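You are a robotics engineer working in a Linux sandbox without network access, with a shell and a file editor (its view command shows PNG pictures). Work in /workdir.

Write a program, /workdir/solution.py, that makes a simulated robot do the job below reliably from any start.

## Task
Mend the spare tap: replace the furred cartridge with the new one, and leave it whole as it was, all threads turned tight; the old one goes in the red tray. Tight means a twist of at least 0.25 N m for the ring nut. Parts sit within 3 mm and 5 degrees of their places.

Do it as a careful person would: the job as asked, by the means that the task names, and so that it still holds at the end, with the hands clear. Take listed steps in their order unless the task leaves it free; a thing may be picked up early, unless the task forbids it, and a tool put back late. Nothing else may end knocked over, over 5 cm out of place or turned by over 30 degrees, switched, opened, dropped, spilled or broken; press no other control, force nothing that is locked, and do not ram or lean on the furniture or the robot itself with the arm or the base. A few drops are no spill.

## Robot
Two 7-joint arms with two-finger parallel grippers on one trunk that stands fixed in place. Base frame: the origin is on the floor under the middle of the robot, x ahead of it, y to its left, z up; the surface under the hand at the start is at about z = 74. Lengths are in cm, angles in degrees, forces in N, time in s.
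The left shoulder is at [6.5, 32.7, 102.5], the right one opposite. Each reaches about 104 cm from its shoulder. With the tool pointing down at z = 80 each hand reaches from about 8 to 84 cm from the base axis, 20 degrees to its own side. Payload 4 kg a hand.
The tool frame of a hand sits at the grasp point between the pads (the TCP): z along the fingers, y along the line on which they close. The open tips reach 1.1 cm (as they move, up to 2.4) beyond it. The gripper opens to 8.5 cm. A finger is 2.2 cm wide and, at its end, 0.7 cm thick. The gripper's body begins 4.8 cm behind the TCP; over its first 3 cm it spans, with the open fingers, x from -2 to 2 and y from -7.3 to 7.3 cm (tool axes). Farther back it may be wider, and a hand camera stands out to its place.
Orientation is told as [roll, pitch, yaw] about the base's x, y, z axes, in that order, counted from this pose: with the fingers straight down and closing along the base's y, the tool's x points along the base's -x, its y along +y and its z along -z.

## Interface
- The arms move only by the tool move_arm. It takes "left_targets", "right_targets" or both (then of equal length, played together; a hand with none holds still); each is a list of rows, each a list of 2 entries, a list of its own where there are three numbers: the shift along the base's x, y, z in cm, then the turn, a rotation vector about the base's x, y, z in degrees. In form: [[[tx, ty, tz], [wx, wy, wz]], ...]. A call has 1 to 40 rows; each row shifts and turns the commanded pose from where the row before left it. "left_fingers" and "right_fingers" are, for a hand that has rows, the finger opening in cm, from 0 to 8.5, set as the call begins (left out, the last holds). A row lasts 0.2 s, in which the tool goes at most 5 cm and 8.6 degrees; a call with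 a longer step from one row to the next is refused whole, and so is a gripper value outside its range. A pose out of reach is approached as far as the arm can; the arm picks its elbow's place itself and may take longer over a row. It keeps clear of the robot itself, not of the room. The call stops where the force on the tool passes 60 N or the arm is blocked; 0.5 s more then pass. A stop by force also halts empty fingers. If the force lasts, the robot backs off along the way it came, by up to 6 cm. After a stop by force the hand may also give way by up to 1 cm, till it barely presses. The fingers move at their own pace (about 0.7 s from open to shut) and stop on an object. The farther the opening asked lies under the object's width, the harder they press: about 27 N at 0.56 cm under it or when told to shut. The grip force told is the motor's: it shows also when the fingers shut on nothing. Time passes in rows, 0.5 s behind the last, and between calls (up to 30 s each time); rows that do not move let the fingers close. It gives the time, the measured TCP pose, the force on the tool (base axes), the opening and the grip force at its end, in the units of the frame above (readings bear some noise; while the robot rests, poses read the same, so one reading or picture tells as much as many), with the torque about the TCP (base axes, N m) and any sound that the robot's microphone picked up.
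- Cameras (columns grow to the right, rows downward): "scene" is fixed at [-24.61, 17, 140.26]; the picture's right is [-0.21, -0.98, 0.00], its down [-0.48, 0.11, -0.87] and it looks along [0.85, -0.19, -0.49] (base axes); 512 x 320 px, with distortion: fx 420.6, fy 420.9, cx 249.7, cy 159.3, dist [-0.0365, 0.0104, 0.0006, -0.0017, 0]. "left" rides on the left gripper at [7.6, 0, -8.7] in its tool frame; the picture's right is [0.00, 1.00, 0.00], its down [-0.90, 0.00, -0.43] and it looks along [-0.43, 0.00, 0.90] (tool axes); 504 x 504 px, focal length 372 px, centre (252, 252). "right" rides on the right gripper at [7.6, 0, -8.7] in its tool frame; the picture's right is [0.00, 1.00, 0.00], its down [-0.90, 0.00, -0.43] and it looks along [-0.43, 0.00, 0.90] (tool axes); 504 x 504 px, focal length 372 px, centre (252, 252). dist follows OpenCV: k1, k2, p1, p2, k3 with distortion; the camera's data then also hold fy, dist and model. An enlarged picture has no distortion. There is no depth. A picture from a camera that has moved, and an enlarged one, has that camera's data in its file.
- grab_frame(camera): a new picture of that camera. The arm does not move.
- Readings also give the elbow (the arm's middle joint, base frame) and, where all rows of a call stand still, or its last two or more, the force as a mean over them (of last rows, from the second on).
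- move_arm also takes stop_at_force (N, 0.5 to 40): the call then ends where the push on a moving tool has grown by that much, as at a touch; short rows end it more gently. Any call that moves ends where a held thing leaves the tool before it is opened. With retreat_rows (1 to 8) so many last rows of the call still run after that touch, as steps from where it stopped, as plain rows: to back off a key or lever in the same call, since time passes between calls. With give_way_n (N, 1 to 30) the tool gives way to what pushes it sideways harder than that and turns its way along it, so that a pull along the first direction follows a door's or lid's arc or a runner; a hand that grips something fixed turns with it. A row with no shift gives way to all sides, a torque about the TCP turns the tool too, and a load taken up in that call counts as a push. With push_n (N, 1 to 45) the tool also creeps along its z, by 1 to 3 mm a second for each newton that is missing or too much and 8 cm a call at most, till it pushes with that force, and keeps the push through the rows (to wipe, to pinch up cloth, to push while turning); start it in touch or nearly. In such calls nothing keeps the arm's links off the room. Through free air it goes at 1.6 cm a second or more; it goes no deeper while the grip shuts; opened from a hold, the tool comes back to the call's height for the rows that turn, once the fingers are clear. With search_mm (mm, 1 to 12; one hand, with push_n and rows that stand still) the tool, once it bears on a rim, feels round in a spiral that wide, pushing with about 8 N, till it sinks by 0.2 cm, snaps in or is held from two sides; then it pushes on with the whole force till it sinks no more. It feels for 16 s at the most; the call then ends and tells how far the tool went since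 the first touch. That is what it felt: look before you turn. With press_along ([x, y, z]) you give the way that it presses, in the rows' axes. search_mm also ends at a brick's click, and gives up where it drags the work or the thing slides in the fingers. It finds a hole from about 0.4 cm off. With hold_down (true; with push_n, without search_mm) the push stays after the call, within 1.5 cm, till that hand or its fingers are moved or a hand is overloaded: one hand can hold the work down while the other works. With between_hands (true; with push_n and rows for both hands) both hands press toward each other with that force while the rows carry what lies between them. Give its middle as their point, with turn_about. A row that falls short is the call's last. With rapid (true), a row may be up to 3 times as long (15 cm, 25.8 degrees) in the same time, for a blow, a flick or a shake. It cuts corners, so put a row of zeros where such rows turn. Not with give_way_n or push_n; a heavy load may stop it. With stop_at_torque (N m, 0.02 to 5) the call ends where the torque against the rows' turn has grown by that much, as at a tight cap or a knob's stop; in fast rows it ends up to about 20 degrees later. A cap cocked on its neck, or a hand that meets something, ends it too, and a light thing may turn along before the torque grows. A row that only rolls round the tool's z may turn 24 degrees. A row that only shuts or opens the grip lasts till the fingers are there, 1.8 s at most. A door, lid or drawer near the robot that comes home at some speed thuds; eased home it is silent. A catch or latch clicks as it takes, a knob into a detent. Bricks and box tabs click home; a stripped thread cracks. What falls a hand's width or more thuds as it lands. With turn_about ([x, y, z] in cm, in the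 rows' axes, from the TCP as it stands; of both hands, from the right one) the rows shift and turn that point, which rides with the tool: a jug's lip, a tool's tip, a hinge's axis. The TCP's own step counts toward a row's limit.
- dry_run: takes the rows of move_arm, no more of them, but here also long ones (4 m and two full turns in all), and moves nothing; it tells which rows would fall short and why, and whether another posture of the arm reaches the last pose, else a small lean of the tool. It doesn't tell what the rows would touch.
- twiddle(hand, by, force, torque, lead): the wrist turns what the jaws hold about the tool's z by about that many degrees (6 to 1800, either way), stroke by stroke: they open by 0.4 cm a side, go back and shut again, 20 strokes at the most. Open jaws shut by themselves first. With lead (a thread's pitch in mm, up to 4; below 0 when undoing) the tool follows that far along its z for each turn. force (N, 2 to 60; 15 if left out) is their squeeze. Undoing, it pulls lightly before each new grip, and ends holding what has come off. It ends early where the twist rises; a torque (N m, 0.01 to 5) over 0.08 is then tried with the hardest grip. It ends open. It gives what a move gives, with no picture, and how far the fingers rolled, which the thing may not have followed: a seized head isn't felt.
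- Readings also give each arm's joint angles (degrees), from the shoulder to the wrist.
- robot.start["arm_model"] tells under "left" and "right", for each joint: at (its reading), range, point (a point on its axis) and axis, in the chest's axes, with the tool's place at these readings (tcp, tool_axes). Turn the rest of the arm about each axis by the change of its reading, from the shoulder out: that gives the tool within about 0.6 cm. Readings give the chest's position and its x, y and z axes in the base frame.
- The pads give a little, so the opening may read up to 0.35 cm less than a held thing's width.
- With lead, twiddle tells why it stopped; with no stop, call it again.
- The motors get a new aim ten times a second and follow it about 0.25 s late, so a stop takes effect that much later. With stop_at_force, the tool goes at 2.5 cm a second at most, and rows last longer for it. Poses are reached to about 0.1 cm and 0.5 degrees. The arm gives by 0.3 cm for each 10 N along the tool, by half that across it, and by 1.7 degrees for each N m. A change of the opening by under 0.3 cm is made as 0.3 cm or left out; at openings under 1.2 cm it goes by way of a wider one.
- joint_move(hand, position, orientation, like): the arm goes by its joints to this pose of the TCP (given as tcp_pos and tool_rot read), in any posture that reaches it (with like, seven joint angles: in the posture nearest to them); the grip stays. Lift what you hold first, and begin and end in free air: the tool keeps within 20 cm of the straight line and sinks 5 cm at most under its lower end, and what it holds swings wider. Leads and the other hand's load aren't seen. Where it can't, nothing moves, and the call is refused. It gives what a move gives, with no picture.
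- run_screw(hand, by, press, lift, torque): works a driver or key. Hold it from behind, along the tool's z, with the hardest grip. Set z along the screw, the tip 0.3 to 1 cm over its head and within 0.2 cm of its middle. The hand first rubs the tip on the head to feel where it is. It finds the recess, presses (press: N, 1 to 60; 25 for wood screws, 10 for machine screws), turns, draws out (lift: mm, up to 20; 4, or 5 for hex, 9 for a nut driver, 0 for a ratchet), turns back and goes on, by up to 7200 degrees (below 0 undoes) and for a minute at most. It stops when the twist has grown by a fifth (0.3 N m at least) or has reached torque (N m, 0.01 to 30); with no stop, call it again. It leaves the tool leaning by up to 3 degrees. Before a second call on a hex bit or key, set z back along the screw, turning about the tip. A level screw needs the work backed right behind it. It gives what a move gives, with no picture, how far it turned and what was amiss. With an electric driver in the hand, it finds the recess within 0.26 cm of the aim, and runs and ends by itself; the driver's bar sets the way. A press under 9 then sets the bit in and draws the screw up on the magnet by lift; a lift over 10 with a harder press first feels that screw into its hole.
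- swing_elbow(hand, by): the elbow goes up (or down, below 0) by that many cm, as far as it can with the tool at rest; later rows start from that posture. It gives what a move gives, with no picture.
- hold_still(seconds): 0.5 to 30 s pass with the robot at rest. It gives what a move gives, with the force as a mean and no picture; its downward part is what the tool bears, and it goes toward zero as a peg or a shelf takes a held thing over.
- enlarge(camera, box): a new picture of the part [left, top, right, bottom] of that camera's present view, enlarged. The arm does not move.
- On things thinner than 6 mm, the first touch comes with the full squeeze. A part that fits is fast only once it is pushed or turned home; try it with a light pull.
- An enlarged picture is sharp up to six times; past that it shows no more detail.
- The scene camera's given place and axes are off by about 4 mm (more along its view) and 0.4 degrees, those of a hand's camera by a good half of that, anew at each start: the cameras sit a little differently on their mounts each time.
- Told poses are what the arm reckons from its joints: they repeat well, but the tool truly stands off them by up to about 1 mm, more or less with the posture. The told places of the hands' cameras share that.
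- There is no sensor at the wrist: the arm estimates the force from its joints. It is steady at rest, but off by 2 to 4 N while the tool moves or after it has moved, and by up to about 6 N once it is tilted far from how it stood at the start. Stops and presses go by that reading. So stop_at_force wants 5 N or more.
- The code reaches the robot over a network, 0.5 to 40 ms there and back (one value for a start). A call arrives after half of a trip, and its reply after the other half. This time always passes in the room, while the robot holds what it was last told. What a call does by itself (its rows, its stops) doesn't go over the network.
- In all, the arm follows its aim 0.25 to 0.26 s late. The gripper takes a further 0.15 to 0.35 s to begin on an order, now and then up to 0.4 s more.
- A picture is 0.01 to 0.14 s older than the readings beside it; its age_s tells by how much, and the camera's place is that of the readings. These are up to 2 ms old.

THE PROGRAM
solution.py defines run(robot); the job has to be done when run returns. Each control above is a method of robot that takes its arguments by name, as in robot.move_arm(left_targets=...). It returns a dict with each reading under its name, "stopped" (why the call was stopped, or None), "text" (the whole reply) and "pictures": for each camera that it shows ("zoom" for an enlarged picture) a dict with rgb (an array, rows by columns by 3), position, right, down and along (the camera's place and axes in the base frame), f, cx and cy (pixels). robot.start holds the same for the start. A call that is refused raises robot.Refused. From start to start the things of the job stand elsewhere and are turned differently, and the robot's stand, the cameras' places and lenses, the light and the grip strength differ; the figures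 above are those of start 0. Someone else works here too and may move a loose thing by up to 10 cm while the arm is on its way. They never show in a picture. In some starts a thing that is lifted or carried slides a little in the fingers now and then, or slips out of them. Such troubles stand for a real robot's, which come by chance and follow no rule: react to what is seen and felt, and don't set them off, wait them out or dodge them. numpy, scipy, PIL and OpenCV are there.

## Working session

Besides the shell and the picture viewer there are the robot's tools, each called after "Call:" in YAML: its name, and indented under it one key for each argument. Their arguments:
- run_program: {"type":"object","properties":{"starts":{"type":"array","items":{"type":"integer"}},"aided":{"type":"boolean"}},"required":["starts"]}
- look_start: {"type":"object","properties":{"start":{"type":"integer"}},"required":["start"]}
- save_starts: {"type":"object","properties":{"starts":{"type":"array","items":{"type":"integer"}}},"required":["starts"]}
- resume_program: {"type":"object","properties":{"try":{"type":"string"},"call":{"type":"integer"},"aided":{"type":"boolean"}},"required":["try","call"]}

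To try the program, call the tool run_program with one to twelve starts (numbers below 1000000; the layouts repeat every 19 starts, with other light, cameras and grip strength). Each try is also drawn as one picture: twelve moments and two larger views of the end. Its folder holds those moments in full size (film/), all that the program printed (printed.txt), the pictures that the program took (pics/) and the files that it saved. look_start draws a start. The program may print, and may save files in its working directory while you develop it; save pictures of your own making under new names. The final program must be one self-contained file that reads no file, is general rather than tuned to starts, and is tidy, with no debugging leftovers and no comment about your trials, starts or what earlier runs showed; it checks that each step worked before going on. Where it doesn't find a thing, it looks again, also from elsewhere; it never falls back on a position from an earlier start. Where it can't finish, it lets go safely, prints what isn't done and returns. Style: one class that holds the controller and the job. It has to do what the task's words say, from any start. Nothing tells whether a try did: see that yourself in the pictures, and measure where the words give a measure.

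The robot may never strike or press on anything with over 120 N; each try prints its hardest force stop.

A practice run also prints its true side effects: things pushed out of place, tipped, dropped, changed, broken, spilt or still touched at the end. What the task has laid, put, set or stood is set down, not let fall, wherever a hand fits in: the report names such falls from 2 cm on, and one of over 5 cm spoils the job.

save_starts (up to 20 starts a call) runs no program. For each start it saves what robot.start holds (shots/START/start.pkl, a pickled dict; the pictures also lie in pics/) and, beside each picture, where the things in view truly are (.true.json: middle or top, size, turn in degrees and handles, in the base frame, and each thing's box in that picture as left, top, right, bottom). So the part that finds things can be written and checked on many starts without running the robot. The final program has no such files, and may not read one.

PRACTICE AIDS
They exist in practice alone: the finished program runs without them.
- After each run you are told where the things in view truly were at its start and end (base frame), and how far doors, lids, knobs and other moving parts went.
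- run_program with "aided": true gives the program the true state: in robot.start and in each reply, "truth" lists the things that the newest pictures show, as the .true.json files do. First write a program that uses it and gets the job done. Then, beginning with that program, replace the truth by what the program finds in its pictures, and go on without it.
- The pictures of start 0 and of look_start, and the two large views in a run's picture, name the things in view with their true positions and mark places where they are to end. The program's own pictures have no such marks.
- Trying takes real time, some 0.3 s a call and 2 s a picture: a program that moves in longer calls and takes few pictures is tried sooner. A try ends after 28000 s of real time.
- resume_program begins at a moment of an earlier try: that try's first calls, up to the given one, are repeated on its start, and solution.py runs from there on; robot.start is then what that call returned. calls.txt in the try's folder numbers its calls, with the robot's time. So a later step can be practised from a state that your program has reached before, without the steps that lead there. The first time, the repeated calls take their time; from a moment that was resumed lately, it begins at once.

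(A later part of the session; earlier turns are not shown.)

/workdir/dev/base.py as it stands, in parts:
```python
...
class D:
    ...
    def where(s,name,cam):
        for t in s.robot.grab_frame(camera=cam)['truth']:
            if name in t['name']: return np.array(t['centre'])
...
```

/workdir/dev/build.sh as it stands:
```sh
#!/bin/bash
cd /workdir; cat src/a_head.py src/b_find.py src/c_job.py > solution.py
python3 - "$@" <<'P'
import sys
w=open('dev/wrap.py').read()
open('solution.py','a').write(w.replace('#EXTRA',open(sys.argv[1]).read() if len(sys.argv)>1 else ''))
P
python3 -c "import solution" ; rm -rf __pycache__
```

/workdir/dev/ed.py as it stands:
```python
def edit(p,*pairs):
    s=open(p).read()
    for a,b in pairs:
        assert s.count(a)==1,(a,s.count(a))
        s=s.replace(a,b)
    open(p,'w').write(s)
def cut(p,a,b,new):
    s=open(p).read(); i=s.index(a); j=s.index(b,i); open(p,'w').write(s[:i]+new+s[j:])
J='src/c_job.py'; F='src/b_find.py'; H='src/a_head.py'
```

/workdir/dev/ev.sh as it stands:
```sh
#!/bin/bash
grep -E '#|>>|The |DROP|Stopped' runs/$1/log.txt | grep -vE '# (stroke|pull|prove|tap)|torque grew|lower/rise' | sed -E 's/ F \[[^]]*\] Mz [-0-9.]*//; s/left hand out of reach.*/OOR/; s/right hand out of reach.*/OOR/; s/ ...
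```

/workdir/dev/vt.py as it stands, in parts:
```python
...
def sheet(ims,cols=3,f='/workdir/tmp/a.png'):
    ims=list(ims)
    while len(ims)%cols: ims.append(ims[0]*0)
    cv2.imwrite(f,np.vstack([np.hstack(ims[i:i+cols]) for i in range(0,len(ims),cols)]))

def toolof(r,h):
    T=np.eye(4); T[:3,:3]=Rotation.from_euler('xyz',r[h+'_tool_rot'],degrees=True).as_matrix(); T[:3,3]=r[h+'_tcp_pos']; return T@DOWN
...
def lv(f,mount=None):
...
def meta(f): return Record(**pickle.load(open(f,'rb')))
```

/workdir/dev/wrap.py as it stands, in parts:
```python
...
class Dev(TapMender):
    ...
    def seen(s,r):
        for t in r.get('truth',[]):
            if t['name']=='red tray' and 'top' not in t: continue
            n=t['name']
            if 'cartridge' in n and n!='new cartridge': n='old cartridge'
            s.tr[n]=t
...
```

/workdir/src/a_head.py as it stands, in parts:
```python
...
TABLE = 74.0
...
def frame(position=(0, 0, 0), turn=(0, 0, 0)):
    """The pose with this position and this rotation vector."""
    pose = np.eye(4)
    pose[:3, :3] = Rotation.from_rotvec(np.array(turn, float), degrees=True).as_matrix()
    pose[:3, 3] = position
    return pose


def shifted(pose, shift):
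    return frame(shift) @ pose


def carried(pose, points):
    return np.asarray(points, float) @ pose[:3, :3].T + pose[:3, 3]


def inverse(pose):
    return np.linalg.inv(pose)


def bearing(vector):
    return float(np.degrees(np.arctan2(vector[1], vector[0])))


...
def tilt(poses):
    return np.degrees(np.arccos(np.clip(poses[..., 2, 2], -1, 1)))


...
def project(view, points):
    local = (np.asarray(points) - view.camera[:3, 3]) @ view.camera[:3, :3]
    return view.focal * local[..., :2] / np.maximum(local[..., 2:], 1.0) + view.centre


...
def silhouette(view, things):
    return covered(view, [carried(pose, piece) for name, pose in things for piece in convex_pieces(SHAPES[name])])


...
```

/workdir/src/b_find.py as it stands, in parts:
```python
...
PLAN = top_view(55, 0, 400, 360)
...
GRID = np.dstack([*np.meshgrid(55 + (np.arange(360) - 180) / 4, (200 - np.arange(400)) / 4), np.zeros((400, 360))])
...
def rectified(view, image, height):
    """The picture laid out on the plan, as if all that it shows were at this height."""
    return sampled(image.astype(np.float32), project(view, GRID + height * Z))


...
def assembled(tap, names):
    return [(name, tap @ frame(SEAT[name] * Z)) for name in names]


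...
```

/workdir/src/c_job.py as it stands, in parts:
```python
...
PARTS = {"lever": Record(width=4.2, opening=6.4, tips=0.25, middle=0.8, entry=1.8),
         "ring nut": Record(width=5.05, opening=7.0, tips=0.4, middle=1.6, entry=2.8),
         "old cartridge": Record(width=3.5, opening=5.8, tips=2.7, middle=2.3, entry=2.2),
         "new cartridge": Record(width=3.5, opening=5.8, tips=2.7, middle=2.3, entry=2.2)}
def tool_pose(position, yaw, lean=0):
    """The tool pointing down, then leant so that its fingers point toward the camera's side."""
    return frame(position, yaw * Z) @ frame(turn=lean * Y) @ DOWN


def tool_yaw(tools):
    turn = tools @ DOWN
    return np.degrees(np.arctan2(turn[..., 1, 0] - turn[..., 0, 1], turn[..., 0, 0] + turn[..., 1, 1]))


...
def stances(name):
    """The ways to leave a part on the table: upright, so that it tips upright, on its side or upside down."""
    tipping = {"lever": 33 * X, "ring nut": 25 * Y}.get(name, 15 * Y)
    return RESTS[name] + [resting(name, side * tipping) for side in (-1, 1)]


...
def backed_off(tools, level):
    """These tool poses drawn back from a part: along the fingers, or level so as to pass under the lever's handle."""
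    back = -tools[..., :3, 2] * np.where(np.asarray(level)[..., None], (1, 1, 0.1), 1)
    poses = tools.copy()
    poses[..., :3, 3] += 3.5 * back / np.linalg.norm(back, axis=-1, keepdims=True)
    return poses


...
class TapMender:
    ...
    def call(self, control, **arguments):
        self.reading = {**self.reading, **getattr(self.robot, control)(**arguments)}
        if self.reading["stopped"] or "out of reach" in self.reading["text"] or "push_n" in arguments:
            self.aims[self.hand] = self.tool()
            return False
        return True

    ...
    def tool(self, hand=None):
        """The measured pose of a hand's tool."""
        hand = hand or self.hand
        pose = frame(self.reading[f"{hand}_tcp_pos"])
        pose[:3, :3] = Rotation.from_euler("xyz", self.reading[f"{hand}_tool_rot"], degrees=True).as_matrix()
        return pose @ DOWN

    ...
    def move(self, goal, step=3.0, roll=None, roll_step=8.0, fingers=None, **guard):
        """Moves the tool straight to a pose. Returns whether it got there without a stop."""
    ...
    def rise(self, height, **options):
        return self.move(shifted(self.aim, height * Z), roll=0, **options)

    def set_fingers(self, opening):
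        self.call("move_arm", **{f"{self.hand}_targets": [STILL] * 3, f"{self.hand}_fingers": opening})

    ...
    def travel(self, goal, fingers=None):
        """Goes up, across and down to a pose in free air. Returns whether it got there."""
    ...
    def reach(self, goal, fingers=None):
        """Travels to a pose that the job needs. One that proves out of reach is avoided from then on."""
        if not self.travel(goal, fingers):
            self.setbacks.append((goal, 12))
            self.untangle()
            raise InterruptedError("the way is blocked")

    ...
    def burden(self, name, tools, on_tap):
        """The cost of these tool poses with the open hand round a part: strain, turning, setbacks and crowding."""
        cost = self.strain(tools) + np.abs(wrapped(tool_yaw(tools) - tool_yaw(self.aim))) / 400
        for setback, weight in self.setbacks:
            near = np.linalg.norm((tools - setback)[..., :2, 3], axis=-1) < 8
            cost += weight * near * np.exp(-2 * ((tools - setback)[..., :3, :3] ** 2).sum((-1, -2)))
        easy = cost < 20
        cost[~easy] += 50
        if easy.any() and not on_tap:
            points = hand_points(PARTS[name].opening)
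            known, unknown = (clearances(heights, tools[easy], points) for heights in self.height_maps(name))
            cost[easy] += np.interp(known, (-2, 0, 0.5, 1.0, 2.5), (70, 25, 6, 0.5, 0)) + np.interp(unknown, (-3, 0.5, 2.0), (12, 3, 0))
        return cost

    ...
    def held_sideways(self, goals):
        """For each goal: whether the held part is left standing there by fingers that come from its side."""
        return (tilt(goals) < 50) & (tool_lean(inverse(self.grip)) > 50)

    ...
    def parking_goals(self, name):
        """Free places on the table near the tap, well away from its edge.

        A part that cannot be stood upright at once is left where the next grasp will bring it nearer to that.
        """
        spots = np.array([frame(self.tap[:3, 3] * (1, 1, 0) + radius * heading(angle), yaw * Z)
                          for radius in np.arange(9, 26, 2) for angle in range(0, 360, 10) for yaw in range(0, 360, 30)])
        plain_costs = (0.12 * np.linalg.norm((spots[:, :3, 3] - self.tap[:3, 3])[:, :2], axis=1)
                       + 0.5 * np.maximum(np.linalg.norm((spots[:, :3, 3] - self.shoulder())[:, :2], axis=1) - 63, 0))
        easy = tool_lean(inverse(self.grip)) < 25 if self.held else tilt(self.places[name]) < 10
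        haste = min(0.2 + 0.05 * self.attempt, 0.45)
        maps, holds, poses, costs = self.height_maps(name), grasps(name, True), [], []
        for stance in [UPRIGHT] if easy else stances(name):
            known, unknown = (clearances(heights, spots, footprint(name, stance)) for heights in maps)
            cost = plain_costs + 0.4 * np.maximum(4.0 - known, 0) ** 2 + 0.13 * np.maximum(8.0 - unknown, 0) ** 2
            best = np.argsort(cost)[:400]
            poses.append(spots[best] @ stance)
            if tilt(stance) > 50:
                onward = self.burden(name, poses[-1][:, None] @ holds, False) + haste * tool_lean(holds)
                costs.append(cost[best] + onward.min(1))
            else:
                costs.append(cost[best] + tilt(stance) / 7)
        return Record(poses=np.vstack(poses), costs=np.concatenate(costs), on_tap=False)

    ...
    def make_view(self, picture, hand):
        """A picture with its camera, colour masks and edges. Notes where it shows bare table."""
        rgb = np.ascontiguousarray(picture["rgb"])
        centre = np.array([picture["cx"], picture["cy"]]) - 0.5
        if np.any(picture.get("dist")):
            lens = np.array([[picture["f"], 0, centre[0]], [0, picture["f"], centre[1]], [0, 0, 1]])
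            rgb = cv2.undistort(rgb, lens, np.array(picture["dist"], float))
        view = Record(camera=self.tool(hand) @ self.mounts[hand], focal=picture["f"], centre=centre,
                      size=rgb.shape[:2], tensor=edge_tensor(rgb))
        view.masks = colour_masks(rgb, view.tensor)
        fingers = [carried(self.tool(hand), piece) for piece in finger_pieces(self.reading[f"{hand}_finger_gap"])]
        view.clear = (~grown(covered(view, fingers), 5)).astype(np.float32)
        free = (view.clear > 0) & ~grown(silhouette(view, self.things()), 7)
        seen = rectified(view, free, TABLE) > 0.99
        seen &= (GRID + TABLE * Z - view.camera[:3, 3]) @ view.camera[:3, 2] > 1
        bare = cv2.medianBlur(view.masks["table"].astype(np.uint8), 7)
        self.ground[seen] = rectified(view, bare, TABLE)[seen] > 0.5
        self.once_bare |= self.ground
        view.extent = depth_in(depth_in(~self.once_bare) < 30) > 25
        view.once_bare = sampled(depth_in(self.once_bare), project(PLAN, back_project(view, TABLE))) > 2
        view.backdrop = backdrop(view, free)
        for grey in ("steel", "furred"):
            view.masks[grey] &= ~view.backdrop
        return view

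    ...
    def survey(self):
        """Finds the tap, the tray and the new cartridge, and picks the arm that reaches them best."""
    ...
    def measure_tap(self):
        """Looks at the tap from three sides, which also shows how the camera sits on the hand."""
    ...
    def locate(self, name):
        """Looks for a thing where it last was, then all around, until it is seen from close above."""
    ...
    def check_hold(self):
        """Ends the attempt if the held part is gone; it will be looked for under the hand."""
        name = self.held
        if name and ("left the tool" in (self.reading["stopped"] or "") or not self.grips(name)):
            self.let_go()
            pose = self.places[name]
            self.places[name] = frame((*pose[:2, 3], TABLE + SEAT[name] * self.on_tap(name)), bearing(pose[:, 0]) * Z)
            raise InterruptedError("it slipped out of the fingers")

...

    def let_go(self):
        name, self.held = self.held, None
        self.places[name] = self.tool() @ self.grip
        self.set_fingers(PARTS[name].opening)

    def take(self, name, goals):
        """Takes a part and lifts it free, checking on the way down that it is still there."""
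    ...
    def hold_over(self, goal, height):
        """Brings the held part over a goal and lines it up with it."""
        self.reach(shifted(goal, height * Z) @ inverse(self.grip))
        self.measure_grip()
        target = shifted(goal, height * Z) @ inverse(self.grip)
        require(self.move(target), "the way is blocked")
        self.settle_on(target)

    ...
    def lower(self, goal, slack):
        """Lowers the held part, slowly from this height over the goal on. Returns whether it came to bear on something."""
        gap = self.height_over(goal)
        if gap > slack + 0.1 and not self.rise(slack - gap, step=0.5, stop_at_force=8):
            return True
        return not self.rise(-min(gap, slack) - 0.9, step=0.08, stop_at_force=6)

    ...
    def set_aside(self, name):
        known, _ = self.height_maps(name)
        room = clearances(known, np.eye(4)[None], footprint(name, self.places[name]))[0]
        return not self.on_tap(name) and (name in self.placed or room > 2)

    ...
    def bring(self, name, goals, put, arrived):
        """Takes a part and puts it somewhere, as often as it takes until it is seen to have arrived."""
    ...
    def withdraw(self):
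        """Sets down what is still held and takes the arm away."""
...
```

View /workdir/tmp/a.png

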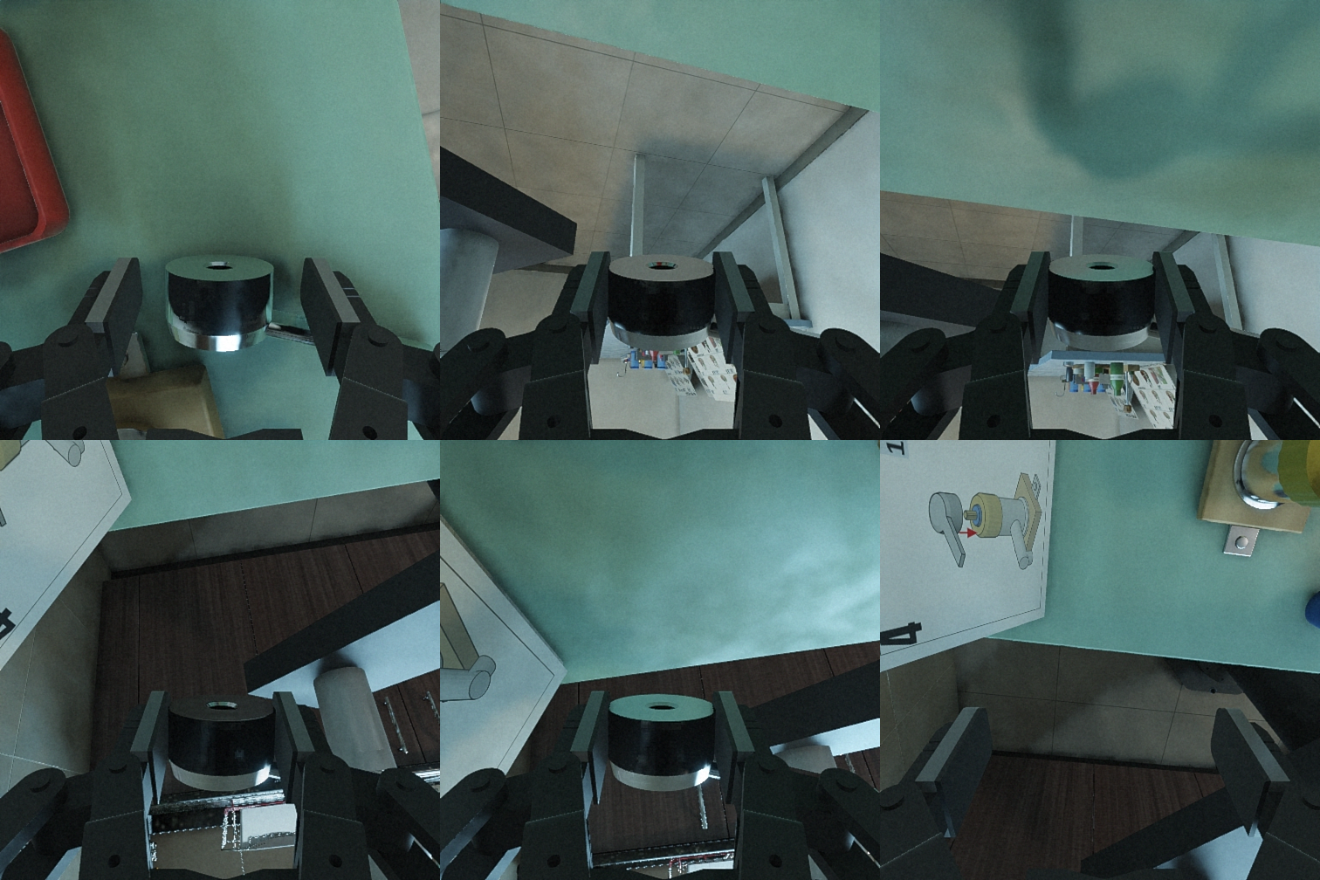

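```bash
cd /workdir && grep -E '# (grip|setdown|find)' runs/037_start{45,60,62,55}/log.txt | grep -A2 'grip.* tilt 33' | sed -E 's/runs.037_start//; s/.log.txt//; s/ c .*//' | cut -c1-150; awk '/v21 measure_grip/,/v22 locate/' runs/037_start55/log.txt | cut -c1-200
```

```text
45:  # grip lever v37 at [56.8 -7.4 78.1] tilt 33 err [-0.09 -0.81 -0.21] eyaw -5.3 ttilt 35 [0.45] in tool [ 0.16 -0.09  2.05]
45:  # setdown -0.01
45:  # find lever v38 at [57.7 -6.5 75.7] tilt 56 err [-0.03  0.01  0.06] eyaw 21.7 ttilt 56
--
45:  # grip lever v42 at [58.5 -9.7 77.8] tilt 33 err [-0.12 -0.03 -0.01] eyaw -0.8 ttilt 33 [0.51] in tool [ 0.23 -0.04  2.09]
45:  # setdown -0.05
45:  # find lever v43 at [59.5 -9.2 74. ] tilt 0 err [ 0.06 -0.07  0.05] eyaw -1.3
--
60:  # grip lever v22 at [53.7 17.1 78. ] tilt 33 err [-0.25  0.21 -0.06] eyaw 1.3 ttilt 33 [0.54] in tool [0.36 0.07 2.1 ]
60:  # setdown -0.09
60:  # find lever v23 at [54.8 16.5 74. ] tilt 0 err [-0.02 -0.    0.05] eyaw 0.4
--
62:  # grip lever v22 at [46.9 15.2 78.1] tilt 33 err [ 0.43  0.24 -0.03] eyaw 0.4 ttilt 34 [0.41] in tool [0.   0.05 2.24]
62:  # setdown 0.02
62:  # find lever v23 at [46.6 13.7 75.7] tilt 56 err [-0.03 -0.22  0.06] eyaw -22.1 ttilt 56
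--
62:  # grip lever v27 at [43.8 15.2 77.9] tilt 33 err [-0.03 -0.15 -0.01] eyaw 1.4 ttilt 33 [0.61] in tool [-0.35  0.    1.96]
62:  # setdown 0.1
62:  # find lever v28 at [48.4 20.  77. ] tilt 173 err [ 0.05 -0.08  0.07] eyaw -180.0 ttilt 173
--
62:  # grip lever v38 at [49.8 15.9 78.1] tilt 33 err [ 0.03 -0.22  0.1 ] eyaw -0.0 ttilt 33 [0.68] in tool [-0.54 -0.    1.61]
62:  # setdown 0.06
62:  # find lever v39 at [49. 16. 74.] tilt 0 err [0.02 0.   0.05] eyaw -1.4
--
55:  # grip lever v21 at [ 54.2 -18.7  78.1] tilt 33 err [-0.17 -0.36 -0.28] eyaw -5.9 ttilt 34 [0.44] in tool [ 0.39 -0.    1.89]
55:  # setdown 0.06
55:  # find lever v22 at [ 55.1 -19.1  75.7] tilt 56 err [0.01 0.04 0.06] eyaw 22.1 ttilt 56
--
55:  # grip lever v26 at [ 53.8 -16.9  78.2] tilt 33 err [ 0.06 -0.02  0.11] eyaw -0.6 ttilt 33 [0.5] in tool [0.33 0.04 2.03]
55:  # setdown 0.09
55:  # find lever v27 at [ 54.7 -16.7  74. ] tilt 0 err [0.12 0.1  0.05] eyaw 0.8
--
55:  # grip lever v45 at [ 50.9 -17.1  77.9] tilt 33 err [-0.37 -0.63 -0.37] eyaw -9.8 ttilt 33 [0.44] in tool [ 0.35 -0.    1.9 ]
55:  # setdown 1.67
55:  # grip lever v47 at [50.9 15.  78. ] tilt 33 err [-0.4   0.41 -0.32] eyaw -12.7 ttilt 33 [0.52] in tool [0.42 0.04 1.81]
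55:  # setdown 0.04
55:  # find lever None v48 [18.6, 5.5, 5.9] 173
    v21 measure_grip
  # grip lever v21 at [ 54.2 -18.7  78.1] tilt 33 err [-0.17 -0.36 -0.28] eyaw -5.9 ttilt 34 [0.44] in tool [ 0.39 -0.    1.89]
123  250.2 set_down/hold_over       r [54.52, -17.78, 79.9] [4.6, -36.6, -117.7] F [0.4, -0.7, 0.5] Mz 0.04 g 4.19 J [36, 92, 18] E [41, -19, 121] 
124  250.9 hold_over/settle_on      r [54.42, -17.83, 79.86] [4.8, -37.5, -117.4] F [0.1, -1.0, -0.4] Mz -0.06 g 4.19 J [36, 92, 18] E [41, -18, 121] 
125  251.7 hold_over/settle_on      r [54.61, -17.87, 79.87] [4.8, -36.7, -117.9] F [0.5, 0.0, 0.4] Mz -0.03 g 4.19 J [36, 92, 18] E [41, -19, 121] 
126  253.2 lower/rise               r [54.57, -17.89, 77.29] [4.8, -36.7, -117.9] F [1.9, 0.2, 1.5] Mz -0.1 g 4.19 J [36, 90, 17] E [42, -18, 119] 
127  256.1 lower/rise               r [54.58, -17.83, 76.94] [4.9, -37.1, -118.0] F [1.4, 0.5, 1.4] Mz -0.12 g 4.19 J [36, 90, 17] E [42, -18, 119] >> stopped in row 12 (right hand): the force on the 
  # setdown 0.06
128  257.6 let_go/set_fingers       r [54.58, -17.83, 76.95] [4.9, -37.1, -118.0] F [1.6, 0.4, 1.2] Mz -0.13 g 6.4 J [36, 90, 17] E [42, -18, 119] 
129  259.7 park/set_down            r [55.73, -14.61, 77.35] [4.9, -37.1, -118.0] F [1.4, -1.3, -0.4] Mz 0.12 g 6.4 J [35, 95, 19] E [42, -16, 117] 
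130  261.5 travel/rise              r [55.78, -14.53, 92.99] [4.9, -36.7, -117.9] F [0.2, -0.1, -0.1] Mz 0.08 g 6.4 J [34, 110, 26] E [38, -17, 124] 
131  262.4 visit/travel             r [55.76, -14.54, 92.95] [2.6, -22.3, -116.6] F [1.6, 0.0, 0.4] Mz 0.0 g 6.4 J [30, 94, 24] E [37, -23, 130] 
132  263.5 visit/travel             r [55.75, -14.57, 92.95] [0.7, -7.3, -116.2] F [0.9, -0.7, -0.1] Mz 0.06 g 6.4 J [24, 77, 26] E [34, -29, 134] 
133  264.2 visit/travel             r [55.75, -14.57, 92.95] [0.0, 0.3, -116.2] F [1.6, -0.6, 0.3] Mz -0.06 g 6.4 J [20, 68, 28] E [32, -32, 135] 
134  265.1 visit/travel             r [53.85, -19.33, 92.98] [0.0, 0.5, -116.2] F [1.7, 0.9, 0.9] Mz -0.05 g 6.4 J [19, 64, 32] E [30, -35, 137] 
135  266.3 visit/travel             r [53.86, -19.34, 93.0] [0.1, 0.5, -116.2] F [1.7, 0.4, 1.1] Mz 0.02 g 8.51 J [19, 64, 32] E [30, -35, 137] 
    v22 locate
```

```bash
cd /workdir && cat > dev/tip.py <<'E'
class X_(Dev):
    """practice only: studies the tilted release of the lever"""
    def show(s,w):
        s.call('grab_frame',camera=s.hand); t=s.tr['tap lever']; s.k=getattr(s,'k',0)+1
        cv2.imwrite(f'k{s.k:02d}.png',np.asarray(s.reading['pictures'][s.hand]['rgb'])[...,::-1])
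        print('  # TIP',s.k,w,np.round(carried(inverse(s.T0),t['centre']),1),t.get('tilt'),t['yaw'],'tool',np.round(carried(inverse(s.T0),s.tool()[:3,3]),1))
    def set_down(s,goal):
        if not 10<tilt(goal)<50: return super().set_down(goal)
        s.hold_over(goal,3.0); s.lower(goal,0.5); s.T0=frame(s.tool()[:3,3]*(1,1,0)+TABLE*Z,bearing(-s.tool()[:,2])*Z); s.show('down')
        name=s.held; s.let_go(); s.places[name]=goal; s.show('open')
        back=(backed_off(s.aim,True)-s.aim)[:3,3]/3.5
        for d in (1.5,1,1,1,1.5):
            s.move(shifted(s.aim,d*back),step=0.5,stop_at_force=15); s.show('back')
        s.rise(6); s.show('up')
    def mend(s):
        r=np.random.default_rng(int(np.asarray(s.robot.start['pictures']['scene']['rgb']).sum())%2**31)
        s.survey(); s.measure_tap(); name='lever'; k=0
        try:
            for _ in range(6):
                if k==2: break
                s.attempt=0; s.setbacks=[]
                try:
                    s.locate(name); s.take(name,s.parking_goals(name))
                    g=s.parking_goals(name); G=g.poses[r.integers(0,60)]
                    T=G@inverse(s.grip); s.reach(shifted(T,8*Z))
                    T=tool_pose((*T[:2,3],TABLE+7.5),tool_yaw(s.aim))
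                    T=min([T@frame(turn=a*X) for a in (-50,50)],key=lambda T:s.burden(name,T[None],False)[0])
                    s.travel(T); s.set_fingers(8.5); s.call('hold_still',seconds=1.5)
                    s.check_hold()
                except InterruptedError as e: print('(staging)',e)
                t0=s.reading['t']; seen=[]; k+=1
                def arrived(n):
                    seen.append(round(float(tilt(s.places[n])))); return s.set_aside(n) and tilt(s.places[n])<10
                s.bring(name,s.parking_goals,s.park,arrived)
                print('DROP',seen,'%.0fs'%(s.reading['t']-t0))
        except (RuntimeError,InterruptedError) as e: print('Stopped',e)
        s.withdraw()
Job=X_
E
bash dev/build.sh dev/tip.py
```

```text
(no output)
```

Call:
run_program:
  starts: [45,55,62]
  aided: true

```text
start 45: the program ran to its end; ended at 432 s after 242 calls; force stops 0; side effects: none; picture: runs/038_start45/film.png
truly, at the start (base frame, cm): new cartridge middle [44.5, 3.3, 77.4], turned 16.0 degrees; ring nut middle [43.9, -7.0, 83.3], turned -45.0 degrees; tap lever middle [41.4, -9.5, 87.4], turned -45.0 degrees; red tray top [33.0, -7.0, 74.4], turned -165.0 degrees; red tray middle [33.0, -7.0, 75.1], turned -165.0 degrees; blue caramel jar middle [58.8, -26.8, 76.2], turned -45.0 degrees; red jam jar middle [65.8, -19.7, 76.2], turned -45.0 degrees; mixer tap leaflet middle [74.9, 11.8, 87.3], turned -43.0 degrees
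truly, at the end (base frame, cm): new cartridge middle [44.5, 3.3, 77.4], turned 16.0 degrees; ring nut middle [43.9, -7.0, 83.3], turned -45.0 degrees; tap lever middle [54.0, 3.6, 76.0], turned 166.0 degrees; furred cartridge middle [43.9, -7.0, 83.8], turned -45.0 degrees; red tray top [33.0, -7.0, 74.4], turned -165.0 degrees; striped tea towel middle [48.7, 57.1, 100.8], its own corners [[61.2, 45.9, 88.7], [38.8, 68.1, 87.4], [36.9, 68.0, 89.9], [58.5, 45.8, 88.7]], 6% lying open
truly, parts that move: brown carton left wall turns from 90 (shut) to 0 (open) degrees: 2 at the start, 2 to 2 on the way, 2 at the end; brown carton left bottom flap turns from 90 (shut) to 0 (open) degrees: 0 at the start, 0 to 0 on the way, 0 at the end; brown carton left top flap turns from 90 (shut) to 0 (open) degrees: 0 at the start, 0 to 0 on the way, 0 at the end; brown carton front bottom flap turns from 90 (shut) to 0 (open) degrees: 0 at the start, 0 to 0 on the way, 0 at the end; brown carton front top flap turns from 90 (shut) to 0 (open) degrees: 0 at the start, 0 to 0 on the way, 0 at the end; brown carton back top flap turns from 90 (shut) to 0 (open) degrees: 0 at the start, 0 to 0 on the way, 0 at the end
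 DROP [90, 0] 77s The lever: slip. DROP [173, 90, 90, 0] 217s right looks 32 cpu 111 grip 35.4 Ez 116.51 Ey -49.1 1.2  inserts 0 twists

start 55: the program ran to its end; ended at 452 s after 247 calls; force stops 0; side effects: none; picture: runs/038_start55/film.png
truly, at the start (base frame, cm): new cartridge middle [37.6, 0.3, 77.4], turned -169.0 degrees; ring nut middle [51.0, 0.1, 83.3], turned -45.0 degrees; tap lever middle [48.5, -2.4, 87.4], turned -45.0 degrees; red tray top [63.8, -6.0, 74.4], turned 128.0 degrees; blue caramel jar middle [65.8, -19.7, 76.2], turned -45.0 degrees; red tray middle [63.8, -6.0, 75.1], turned 128.0 degrees
truly, at the end (base frame, cm): new cartridge middle [37.6, 0.3, 77.4], turned -169.0 degrees; ring nut middle [51.0, 0.1, 83.3], turned -45.0 degrees; tap lever middle [55.7, -15.7, 76.0], turned -37.0 degrees; furred cartridge middle [51.0, 0.1, 83.8], turned -45.0 degrees; red tray top [63.8, -6.0, 74.4], turned 128.0 degrees; striped tea towel middle [55.7, 64.2, 100.8], its own corners [[68.3, 53.0, 88.7], [45.9, 75.1, 87.4], [44.0, 75.1, 89.9], [65.5, 52.8, 88.7]], 6% lying open
truly, parts that move: brown carton left wall turns from 90 (shut) to 0 (open) degrees: 2 at the start, 2 to 2 on the way, 2 at the end; brown carton left bottom flap turns from 90 (shut) to 0 (open) degrees: 0 at the start, 0 to 0 on the way, 0 at the end; brown carton left top flap turns from 90 (shut) to 0 (open) degrees: 0 at the start, 0 to 0 on the way, 0 at the end; brown carton front bottom flap turns from 90 (shut) to 0 (open) degrees: 0 at the start, 0 to 0 on the way, 0 at the end; brown carton front top flap turns from 90 (shut) to 0 (open) degrees: 0 at the start, 0 to 0 on the way, 0 at the end; brown carton back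 wall turns from 90 (shut) to 0 (open) degrees: 178 at the start, 178 to 178 on the way, 178 at the end; brown carton back top flap turns from 90 (shut) to 0 (open) degrees: 0 at the start, 0 to 0 on the way, 0 at the end; brown carton back bottom flap turns from 90 (shut) to 0 (open) degrees: 0 at the start, 0 to 0 on the way, 0 at the end
 DROP [173, 173, 173, 90, 0, 0] 300s DROP [0] 10s right looks 37 cpu 108 grip 36.2 Ez 107.5 Ey -37.19 6.2  inserts 0 twists

start 62: the program ran to its end; ended at 262 s after 151 calls; force stops 0; side effects: none; picture: runs/038_start62/film.png
truly, at the start (base frame, cm): new cartridge middle [53.4, -8.0, 77.4], turned -31.0 degrees; ring nut middle [43.9, 0.1, 83.3], turned -45.0 degrees; tap lever middle [41.4, -2.4, 87.4], turned -45.0 degrees; red tray top [62.3, 4.3, 74.4], turned -45.0 degrees; blue caramel jar middle [58.8, -19.7, 76.2], turned -45.0 degrees; red jam jar middle [65.8, -12.7, 76.2], turned -45.0 degrees; mixer tap leaflet middle [73.8, 18.8, 87.3], turned -43.0 degrees
truly, at the end (base frame, cm): new cartridge middle [53.4, -8.0, 77.4], turned -31.0 degrees; ring nut middle [43.9, 0.1, 83.3], turned -45.0 degrees; tap lever middle [53.0, 16.1, 76.0], turned -149.0 degrees; furred cartridge middle [43.9, 0.1, 83.8], turned -45.0 degrees; red tray top [62.3, 4.3, 74.4], turned -45.0 degrees; striped tea towel middle [48.7, 64.2, 100.8], its own corners [[61.2, 53.0, 88.7], [38.8, 75.1, 87.4], [36.9, 75.1, 89.9], [58.5, 52.9, 88.7]], 6% lying open
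truly, parts that move: brown carton left wall turns from 90 (shut) to 0 (open) degrees: 2 at the start, 2 to 2 on the way, 2 at the end; brown carton left bottom flap turns from 90 (shut) to 0 (open) degrees: 0 at the start, 0 to 0 on the way, 0 at the end; brown carton left top flap turns from 90 (shut) to 0 (open) degrees: 0 at the start, 0 to 0 on the way, 0 at the end; brown carton front bottom flap turns from 90 (shut) to 0 (open) degrees: 0 at the start, 0 to 0 on the way, 0 at the end; brown carton front top flap turns from 90 (shut) to 0 (open) degrees: 0 at the start, 0 to 0 on the way, 0 at the end
 DROP [0] 6s DROP [90, 0, 0] 132s left looks 21 cpu 50 grip 26.4 Ez 115.0 Ey 4.91 39.6  inserts 0 twists
```

```bash
cd /workdir && for s in 45 55 62; do echo == $s; grep -E 'TIP|DROP|The |grip.*tilt 33|thud' runs/038_start$s/log.txt | cut -c1-150; done
```

```text
== 45
  # grip lever v11 at [56.8 -7.5 77.6] tilt 33 err [-0.04 -0.27 -0.06] eyaw 5.0 ttilt 33 [0.54] in tool [ 0.15 -0.08  2.39]
  # TIP 1 down [-3.6 -2.8  2.8] 32 87.0 tool [0. 0. 3.]
  # TIP 2 open [-3.4 -2.9  2. ] 0 71.0 tool [0. 0. 3.]
  # TIP 3 back [-3.4 -2.9  2. ] 0 71.0 tool [1.5 0.  3.1]
  # TIP 4 back [-3.4 -2.9  2. ] 0 71.0 tool [2.4 0.1 3.3]
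  # TIP 5 back [-3.4 -2.9  2. ] 0 71.0 tool [3.5 0.1 3.4]
  # TIP 6 back [-3.4 -2.9  2. ] 0 71.0 tool [4.5 0.1 3.5]
  # TIP 7 back [-3.4 -2.9  2. ] 0 71.0 tool [6.  0.1 3.8]
  # TIP 8 up [-3.4 -2.9  2. ] 0 71.0 tool [5.9 0.  9.7]
DROP [90, 0] 77s
183  327.7 reach/travel             r [59.15, 0.98, 87.44] [5.3, -36.7, 123.7] F [2.0, -1.6, -0.5] Mz -0.01 g 3.07 J [-33, 93, -68] E [43, -22, 120] >
The lever: it slipped out of the fingers; trying again.
  # grip lever v31 at [52.   0.3 78. ] tilt 33 err [-0.36  0.25 -0.16] eyaw 3.0 ttilt 33 [0.53] in tool [0.2  0.02 2.2 ]
  # TIP 9 down [-2.9  3.1  2.9] 32 147.0 tool [0. 0. 3.]
  # TIP 10 open [-3.6  4.   1.5] 37 168.0 tool [0. 0. 3.]
  # TIP 11 back [-2.6  3.7  2. ] 0 166.0 tool [ 1.6 -0.1  3.1]
  # TIP 12 back [-2.6  3.7  2. ] 0 166.0 tool [ 2.5 -0.   3.2]
  # TIP 13 back [-2.6  3.7  2. ] 0 166.0 tool [ 3.5 -0.1  3.3]
  # TIP 14 back [-2.6  3.7  2. ] 0 166.0 tool [ 4.4 -0.1  3.4]
  # TIP 15 back [-2.6  3.7  2. ] 0 166.0 tool [ 6.  -0.1  3.7]
  # TIP 16 up [-2.6  3.7  2. ] 0 166.0 tool [ 5.9 -0.1  9.7]
DROP [173, 90, 90, 0] 217s
== 55
  # grip lever v27 at [ 50.9 -15.1  78.3] tilt 33 err [ 0.12 -0.04  0.07] eyaw 1.4 ttilt 33 [0.59] in tool [-0.41  0.03  1.63]
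  # TIP 1 down [-1.8  3.5  2.8] 32 149.0 tool [0.  0.  2.7]
  # TIP 2 open [-2.5  4.2  2. ] 29 169.0 tool [0.  0.  2.7]
  # TIP 3 back [-2.9  3.6  2. ] 0 -175.0 tool [ 1.5 -0.   2.9]
  # TIP 4 back [-2.9  3.6  2. ] 0 -175.0 tool [ 2.5 -0.   3. ]
  # TIP 5 back [-2.9  3.6  2. ] 0 -175.0 tool [ 3.4 -0.   3. ]
  # TIP 6 back [-2.9  3.6  2. ] 0 -175.0 tool [ 4.4 -0.   3.2]
  # TIP 7 back [-2.9  3.6  2. ] 0 -175.0 tool [ 5.9 -0.   3.4]
  # TIP 8 up [-2.9  3.6  2. ] 0 -175.0 tool [ 5.9 -0.   9.3]
DROP [173, 173, 173, 90, 0, 0] 300s
DROP [0] 10s
== 62
DROP [0] 6s
  # grip lever v15 at [49.5  6.7 78.1] tilt 33 err [ 0.05  0.01 -0.  ] eyaw 0.8 ttilt 33 [0.66] in tool [-0.35  0.01  1.7 ]
  # TIP 1 down [-1.9  3.6  2.8] 33 -120.0 tool [0.  0.  2.6]
  # TIP 2 open [-3.4  3.4  2. ] 0 -73.0 tool [0.  0.  2.6]
  # TIP 3 back [-3.4  3.4  2. ] 0 -73.0 tool [1.5 0.1 2.8]
  # TIP 4 back [-3.4  3.4  2. ] 0 -73.0 tool [2.5 0.  3. ]
  # TIP 5 back [-3.4  3.4  2. ] 0 -73.0 tool [ 3.5 -0.   3. ]
  # TIP 6 back [-3.4  3.4  2. ] 0 -73.0 tool [ 4.5 -0.1  3.2]
  # TIP 7 back [-3.4  3.4  2. ] 0 -73.0 tool [ 6.  -0.   3.3]
  # TIP 8 up [-3.4  3.4  2. ] 0 -73.0 tool [6.  0.1 9.3]
DROP [90, 0, 0] 132s
```

```bash
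cd /workdir && awk '/v44 park/,/v48 locate/' runs/037_start55/log.txt | grep -v 'reach/travel' | sed 's/ Mz [-0-9.]*//' | cut -c1-230 | head -30; awk '/v27 measure_grip/,/v28 locate/' runs/037_start62/log.txt | sed 's/ Mz [-0-9.]*//' | cut -c1-200 | sed -n 5,11p
cat > tmp/p.py <<'E'
exec(open('/workdir/dev/vt.py').read())
ims=[]
for f in ['037_start55/v46','037_start62/v26','037_start45/v40']:
    d=meta(f'/workdir/runs/{f}.pkl'); g=np.unpackbits(d.ground).reshape(PLAN.size)>0
    im=np.dstack([g*120+30]*3).astype(np.uint8)
    for n,p in list(d.places.items())+assembled(d.tap,['base','body']): im[silhouette(PLAN,[(n,p)])]=(0,160,255)
    T=toolof(d.r,d.hand); cv2.circle(im,tuple(project(PLAN,T[:3,3]).astype(int).tolist()),8,(0,0,255),1)
    ims.append(im)
sheet(ims)
E
python3 tmp/p.py
```

```text
    v44 park
    v45 measure_grip
  # grip lever v45 at [ 50.9 -17.1  77.9] tilt 33 err [-0.37 -0.63 -0.37] eyaw -9.8 ttilt 33 [0.44] in tool [ 0.35 -0.    1.9 ]
293  573.5 set_down/hold_over       r [51.2, -16.13, 79.68] [4.9, -36.9, -117.0] F [0.0, 0.5, -0.9] g 4.19 J [32, 88, 15] E [39, -17, 122] 
294  574.2 set_down/hold_over       r [51.13, -16.01, 79.63] [7.4, -37.5, -115.3] F [1.2, 0.3, 0.5] g 4.19 J [35, 87, 15] E [39, -16, 123] 
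295  574.9 hold_over/settle_on      r [51.13, -16.03, 79.85] [7.3, -37.4, -115.8] F [-0.3, 1.0, 0.1] g 4.19 J [34, 87, 15] E [38, -16, 123] 
296  576.5 lower/rise               r [51.2, -16.05, 78.53] [7.1, -37.0, -115.7] F [-0.6, 1.0, -0.9] g 4.19 J [34, 86, 14] E [39, -16, 122] >> stopped in row 5 (right hand): the force on the tool changed by as much as was asked; t
  # setdown 1.67
The lever: it found no proper footing; trying again.
297  582.0 travel/rise              r [51.1, -16.08, 92.99] [7.1, -37.6, -115.6] F [0.8, 0.4, -1.6] g 4.19 J [32, 100, 22] E [35, -18, 129] 
    v46 park
    v47 measure_grip
  # grip lever v47 at [50.9 15.  78. ] tilt 33 err [-0.4   0.41 -0.32] eyaw -12.7 ttilt 33 [0.52] in tool [0.42 0.04 1.81]
309  598.9 set_down/hold_over       r [51.46, 14.66, 79.71] [6.9, -37.5, 124.7] F [-1.1, -2.8, -0.7] g 4.19 J [-25, 78, -77] E [42, -16, 116] 
310  599.6 hold_over/settle_on      r [51.65, 14.58, 79.83] [6.8, -37.5, 124.2] F [0.8, -0.9, -0.6] g 4.19 J [-25, 78, -77] E [42, -16, 116] 
311  600.4 hold_over/settle_on      r [51.63, 14.59, 79.82] [6.8, -37.5, 124.2] F [0.5, -1.1, -0.8] g 4.19 J [-25, 78, -77] E [42, -16, 116] 
312  601.9 lower/rise               r [51.6, 14.59, 77.3] [6.9, -37.5, 124.2] F [-0.2, -0.9, 0.3] g 4.19 J [-25, 76, -76] E [42, -16, 115] 
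313  604.7 lower/rise               r [51.64, 14.64, 76.86] [6.9, -37.5, 124.2] F [0.7, -1.4, 2.3] g 4.19 J [-25, 76, -76] E [42, -16, 115] >> stopped in row 11 (right hand): the force on the tool changed by as much as was asked; 
  # setdown 0.04
314  606.2 let_go/set_fingers       r [51.65, 14.64, 76.87] [6.9, -37.5, 124.2] F [0.6, -1.2, 1.7] g 6.4 J [-25, 76, -76] E [42, -16, 115] >> heard: thud
315  608.4 park/set_down            r [54.17, 12.19, 77.36] [6.8, -37.5, 124.2] F [-0.1, -1.1, 0.8] g 6.4 J [-24, 80, -75] E [43, -17, 114] 
316  610.1 travel/rise              r [54.1, 12.23, 93.08] [7.3, -37.5, 124.3] F [0.7, -1.1, 0.3] g 6.4 J [-25, 96, -84] E [41, -18, 120] 
317  611.0 visit/travel             r [54.11, 12.24, 93.04] [3.9, -22.4, 125.9] F [-0.6, -0.5, 0.0] g 6.4 J [-17, 91, -88] E [37, -15, 124] 
318  612.0 visit/travel             r [54.18, 12.14, 93.0] [1.4, -7.7, 126.4] F [0.6, -0.3, -0.2] g 6.4 J [-8, 87, -92] E [33, -11, 126] 
319  613.5 visit/travel             r [54.13, 12.21, 93.02] [0.5, -0.1, 126.5] F [1.0, 0.9, 0.6] g 6.4 J [-3, 87, -95] E [31, -9, 126] 
320  615.1 visit/travel             r [50.59, 15.77, 93.03] [0.4, -0.2, 141.3] F [1.5, -1.0, 0.3] g 6.4 J [-1, 87, -86] E [30, -7, 126] 
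321  616.3 visit/travel             r [50.59, 15.77, 93.03] [0.4, -0.2, 141.8] F [0.9, -0.3, 0.7] g 8.51 J [-1, 87, -85] E [30, -7, 126] 
    v48 locate
168  310.7 hold_over/settle_on      l [43.43, 14.35, 79.98] [-0.7, 36.8, -120.4] F [-1.8, -0.8, -1.4] g 4.2 J [14, 42, -118] E [16, 2, 130] 
169  312.4 lower/rise               l [43.47, 14.29, 77.34] [-0.7, 36.8, -120.4] F [-1.2, 0.4, -0.7] g 4.2 J [13, 39, -119] E [17, 1, 128] 
170  314.7 lower/rise               l [43.44, 14.28, 77.02] [-0.7, 36.8, -120.4] F [-2.0, -0.2, 0.7] g 4.2 J [13, 39, -119] E [17, 1, 128] >> stopped in row 9 (left hand): the force on the tool change
  # setdown 0.1
171  316.2 let_go/set_fingers       l [43.44, 14.28, 77.02] [-0.7, 36.8, -120.4] F [-2.0, -0.3, 0.4] g 6.44 J [13, 39, -119] E [17, 1, 128] 
172  318.3 park/set_down            l [41.75, 11.21, 77.45] [-0.7, 36.8, -120.4] F [-0.4, -0.1, -1.0] g 6.44 J [11, 44, -120] E [15, 0, 128] 
173  320.1 travel/rise              l [41.8, 11.21, 93.08] [-0.6, 36.7, -120.4] F [-1.8, -1.6, 0.1] g 6.44 J [16, 63, -113] E [11, 9, 136] 
```

View /workdir/tmp/a.png

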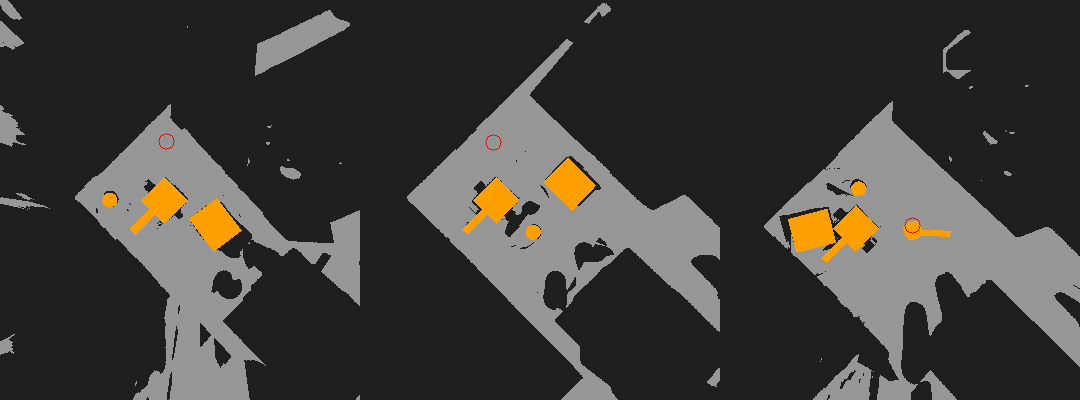

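```bash
cd /workdir && cat > tmp/p.py <<'E'
exec(open('/workdir/dev/vt.py').read())
ims=[]
for n in ['55/v15','55/v20','55/v21','55/v44','55/v45','45/v36']:
    v=lv(f'/workdir/runs/037_start{n}.pkl'); im=v.rgb[...,::-1].copy(); m=v.masks['table']; im[m]=(im[m]*0.6+np.array([0,0,100])).astype(np.uint8); ims.append(cv2.resize(im,(400,400)))
    level = np.log(cv2.GaussianBlur(v.rgb.astype(np.float32), (0, 0), 1.0) + 8)
    red, blue = level[..., 0] - level[..., 1], level[..., 2] - level[..., 1]
    green = (red < -0.22) & (blue > -0.35) & (blue < 0.15) & (level[..., 1] > 4)
    print(n,green.mean().round(2),np.median(red[green]).round(2),np.median(blue[green]).round(2),v.camera[2,3].round(1))
sheet(ims)
E
python3 tmp/p.py
```

```text
55/v15 0.38 -0.36 -0.06 103.0
55/v20 0.19 -0.31 -0.07 95.7
55/v21 0.55 -0.31 -0.07 82.6
55/v44 0.17 -0.31 -0.07 95.5
55/v45 0.53 -0.32 -0.07 82.3
45/v36 0.52 -0.36 -0.09 95.5
```

View /workdir/tmp/a.png

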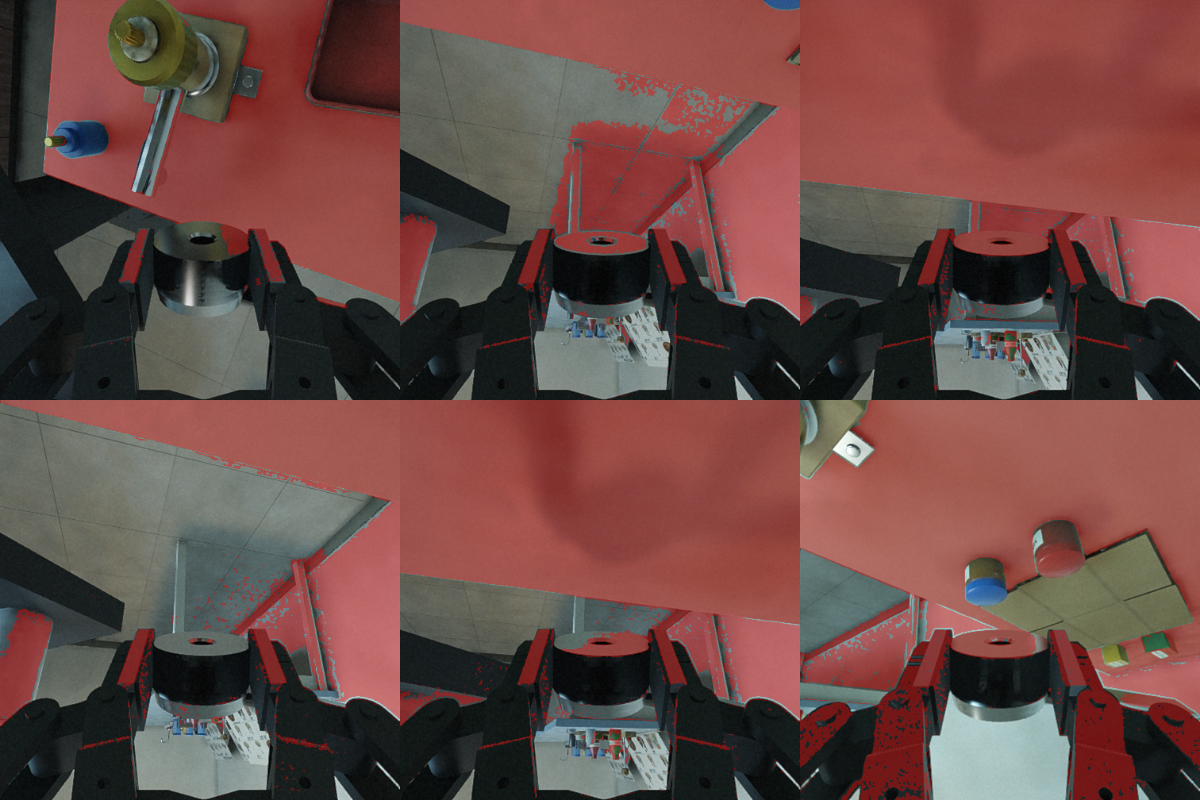

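```bash
cd /workdir && cat > tmp/e.py <<'E'
exec(open('dev/ed.py').read())
edit(J,
('''        seen = rectified(view, free, TABLE) > 0.99
        seen &= (GRID + TABLE * Z - view.camera[:3, 3]) @ view.camera[:3, 2] > 1
''','''        rays = GRID + TABLE * Z - view.camera[:3, 3]
        steep = np.hypot(rays[..., 0], rays[..., 1]) < -rays[..., 2]
        seen = (rectified(view, free, TABLE) > 0.99) & (rays @ view.camera[:3, 2] > 1) & (steep | self.ground)
'''),
('(70, 25, 6, 0.5, 0)','(70, 25, 8, 2, 0)'),
('{"lever": 33 * X,','{"lever": 28 * X,'),
('3.5 * back / np.linalg.norm(back, axis=-1, keepdims=True)','np.where(level, 5.0, 3.0) * back / np.linalg.norm(back, axis=-1, keepdims=True)'),
('''    back = -tools[..., :3, 2] * np.where(np.asarray(level)[..., None], (1, 1, 0.1), 1)
''','''    level = np.asarray(level)[..., None]
    back = -tools[..., :3, 2] * np.where(level, (1, 1, 0.1), 1)
'''),
('''0.13 * np.maximum(8.0 - unknown, 0) ** 2
''','''np.interp(unknown, (0, 3, 5, 8), (30, 7, 1.5, 0))
'''),
('''    def let_go(self):
        name, self.held = self.held, None
        self.places[name] = self.tool() @ self.grip
        self.set_fingers(PARTS[name].opening)
''','''    def let_go(self, narrowly=False):
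        """Opens the fingers; opened narrowly, they keep a tipping part from rolling away."""
        name, self.held = self.held, None
        self.places[name] = self.tool() @ self.grip
        self.set_fingers(PARTS[name].width + 0.8 if narrowly else PARTS[name].opening)
'''),
('''        name = self.held
        self.let_go()
        self.places[name] = goal
        self.move(backed_off(self.aim, self.held_sideways(goal)), step=0.5, stop_at_force=15)''',
'''        name, sideways = self.held, self.held_sideways(goal)
        self.let_go(narrowly=sideways)
        self.places[name] = goal
        self.move(backed_off(self.aim, sideways), step=0.5, stop_at_force=15)'''))
edit('dev/tip.py',('s.let_go();','s.let_go(True);'),('[:3,3]/3.5','[:3,3]/5'),('(1.5,1,1,1,1.5)','(1.5,2,1.5)'),('if k==2','if k==3'))
E
python3 tmp/e.py; bash dev/build.sh dev/tip.py
```

```text
(no output)
```

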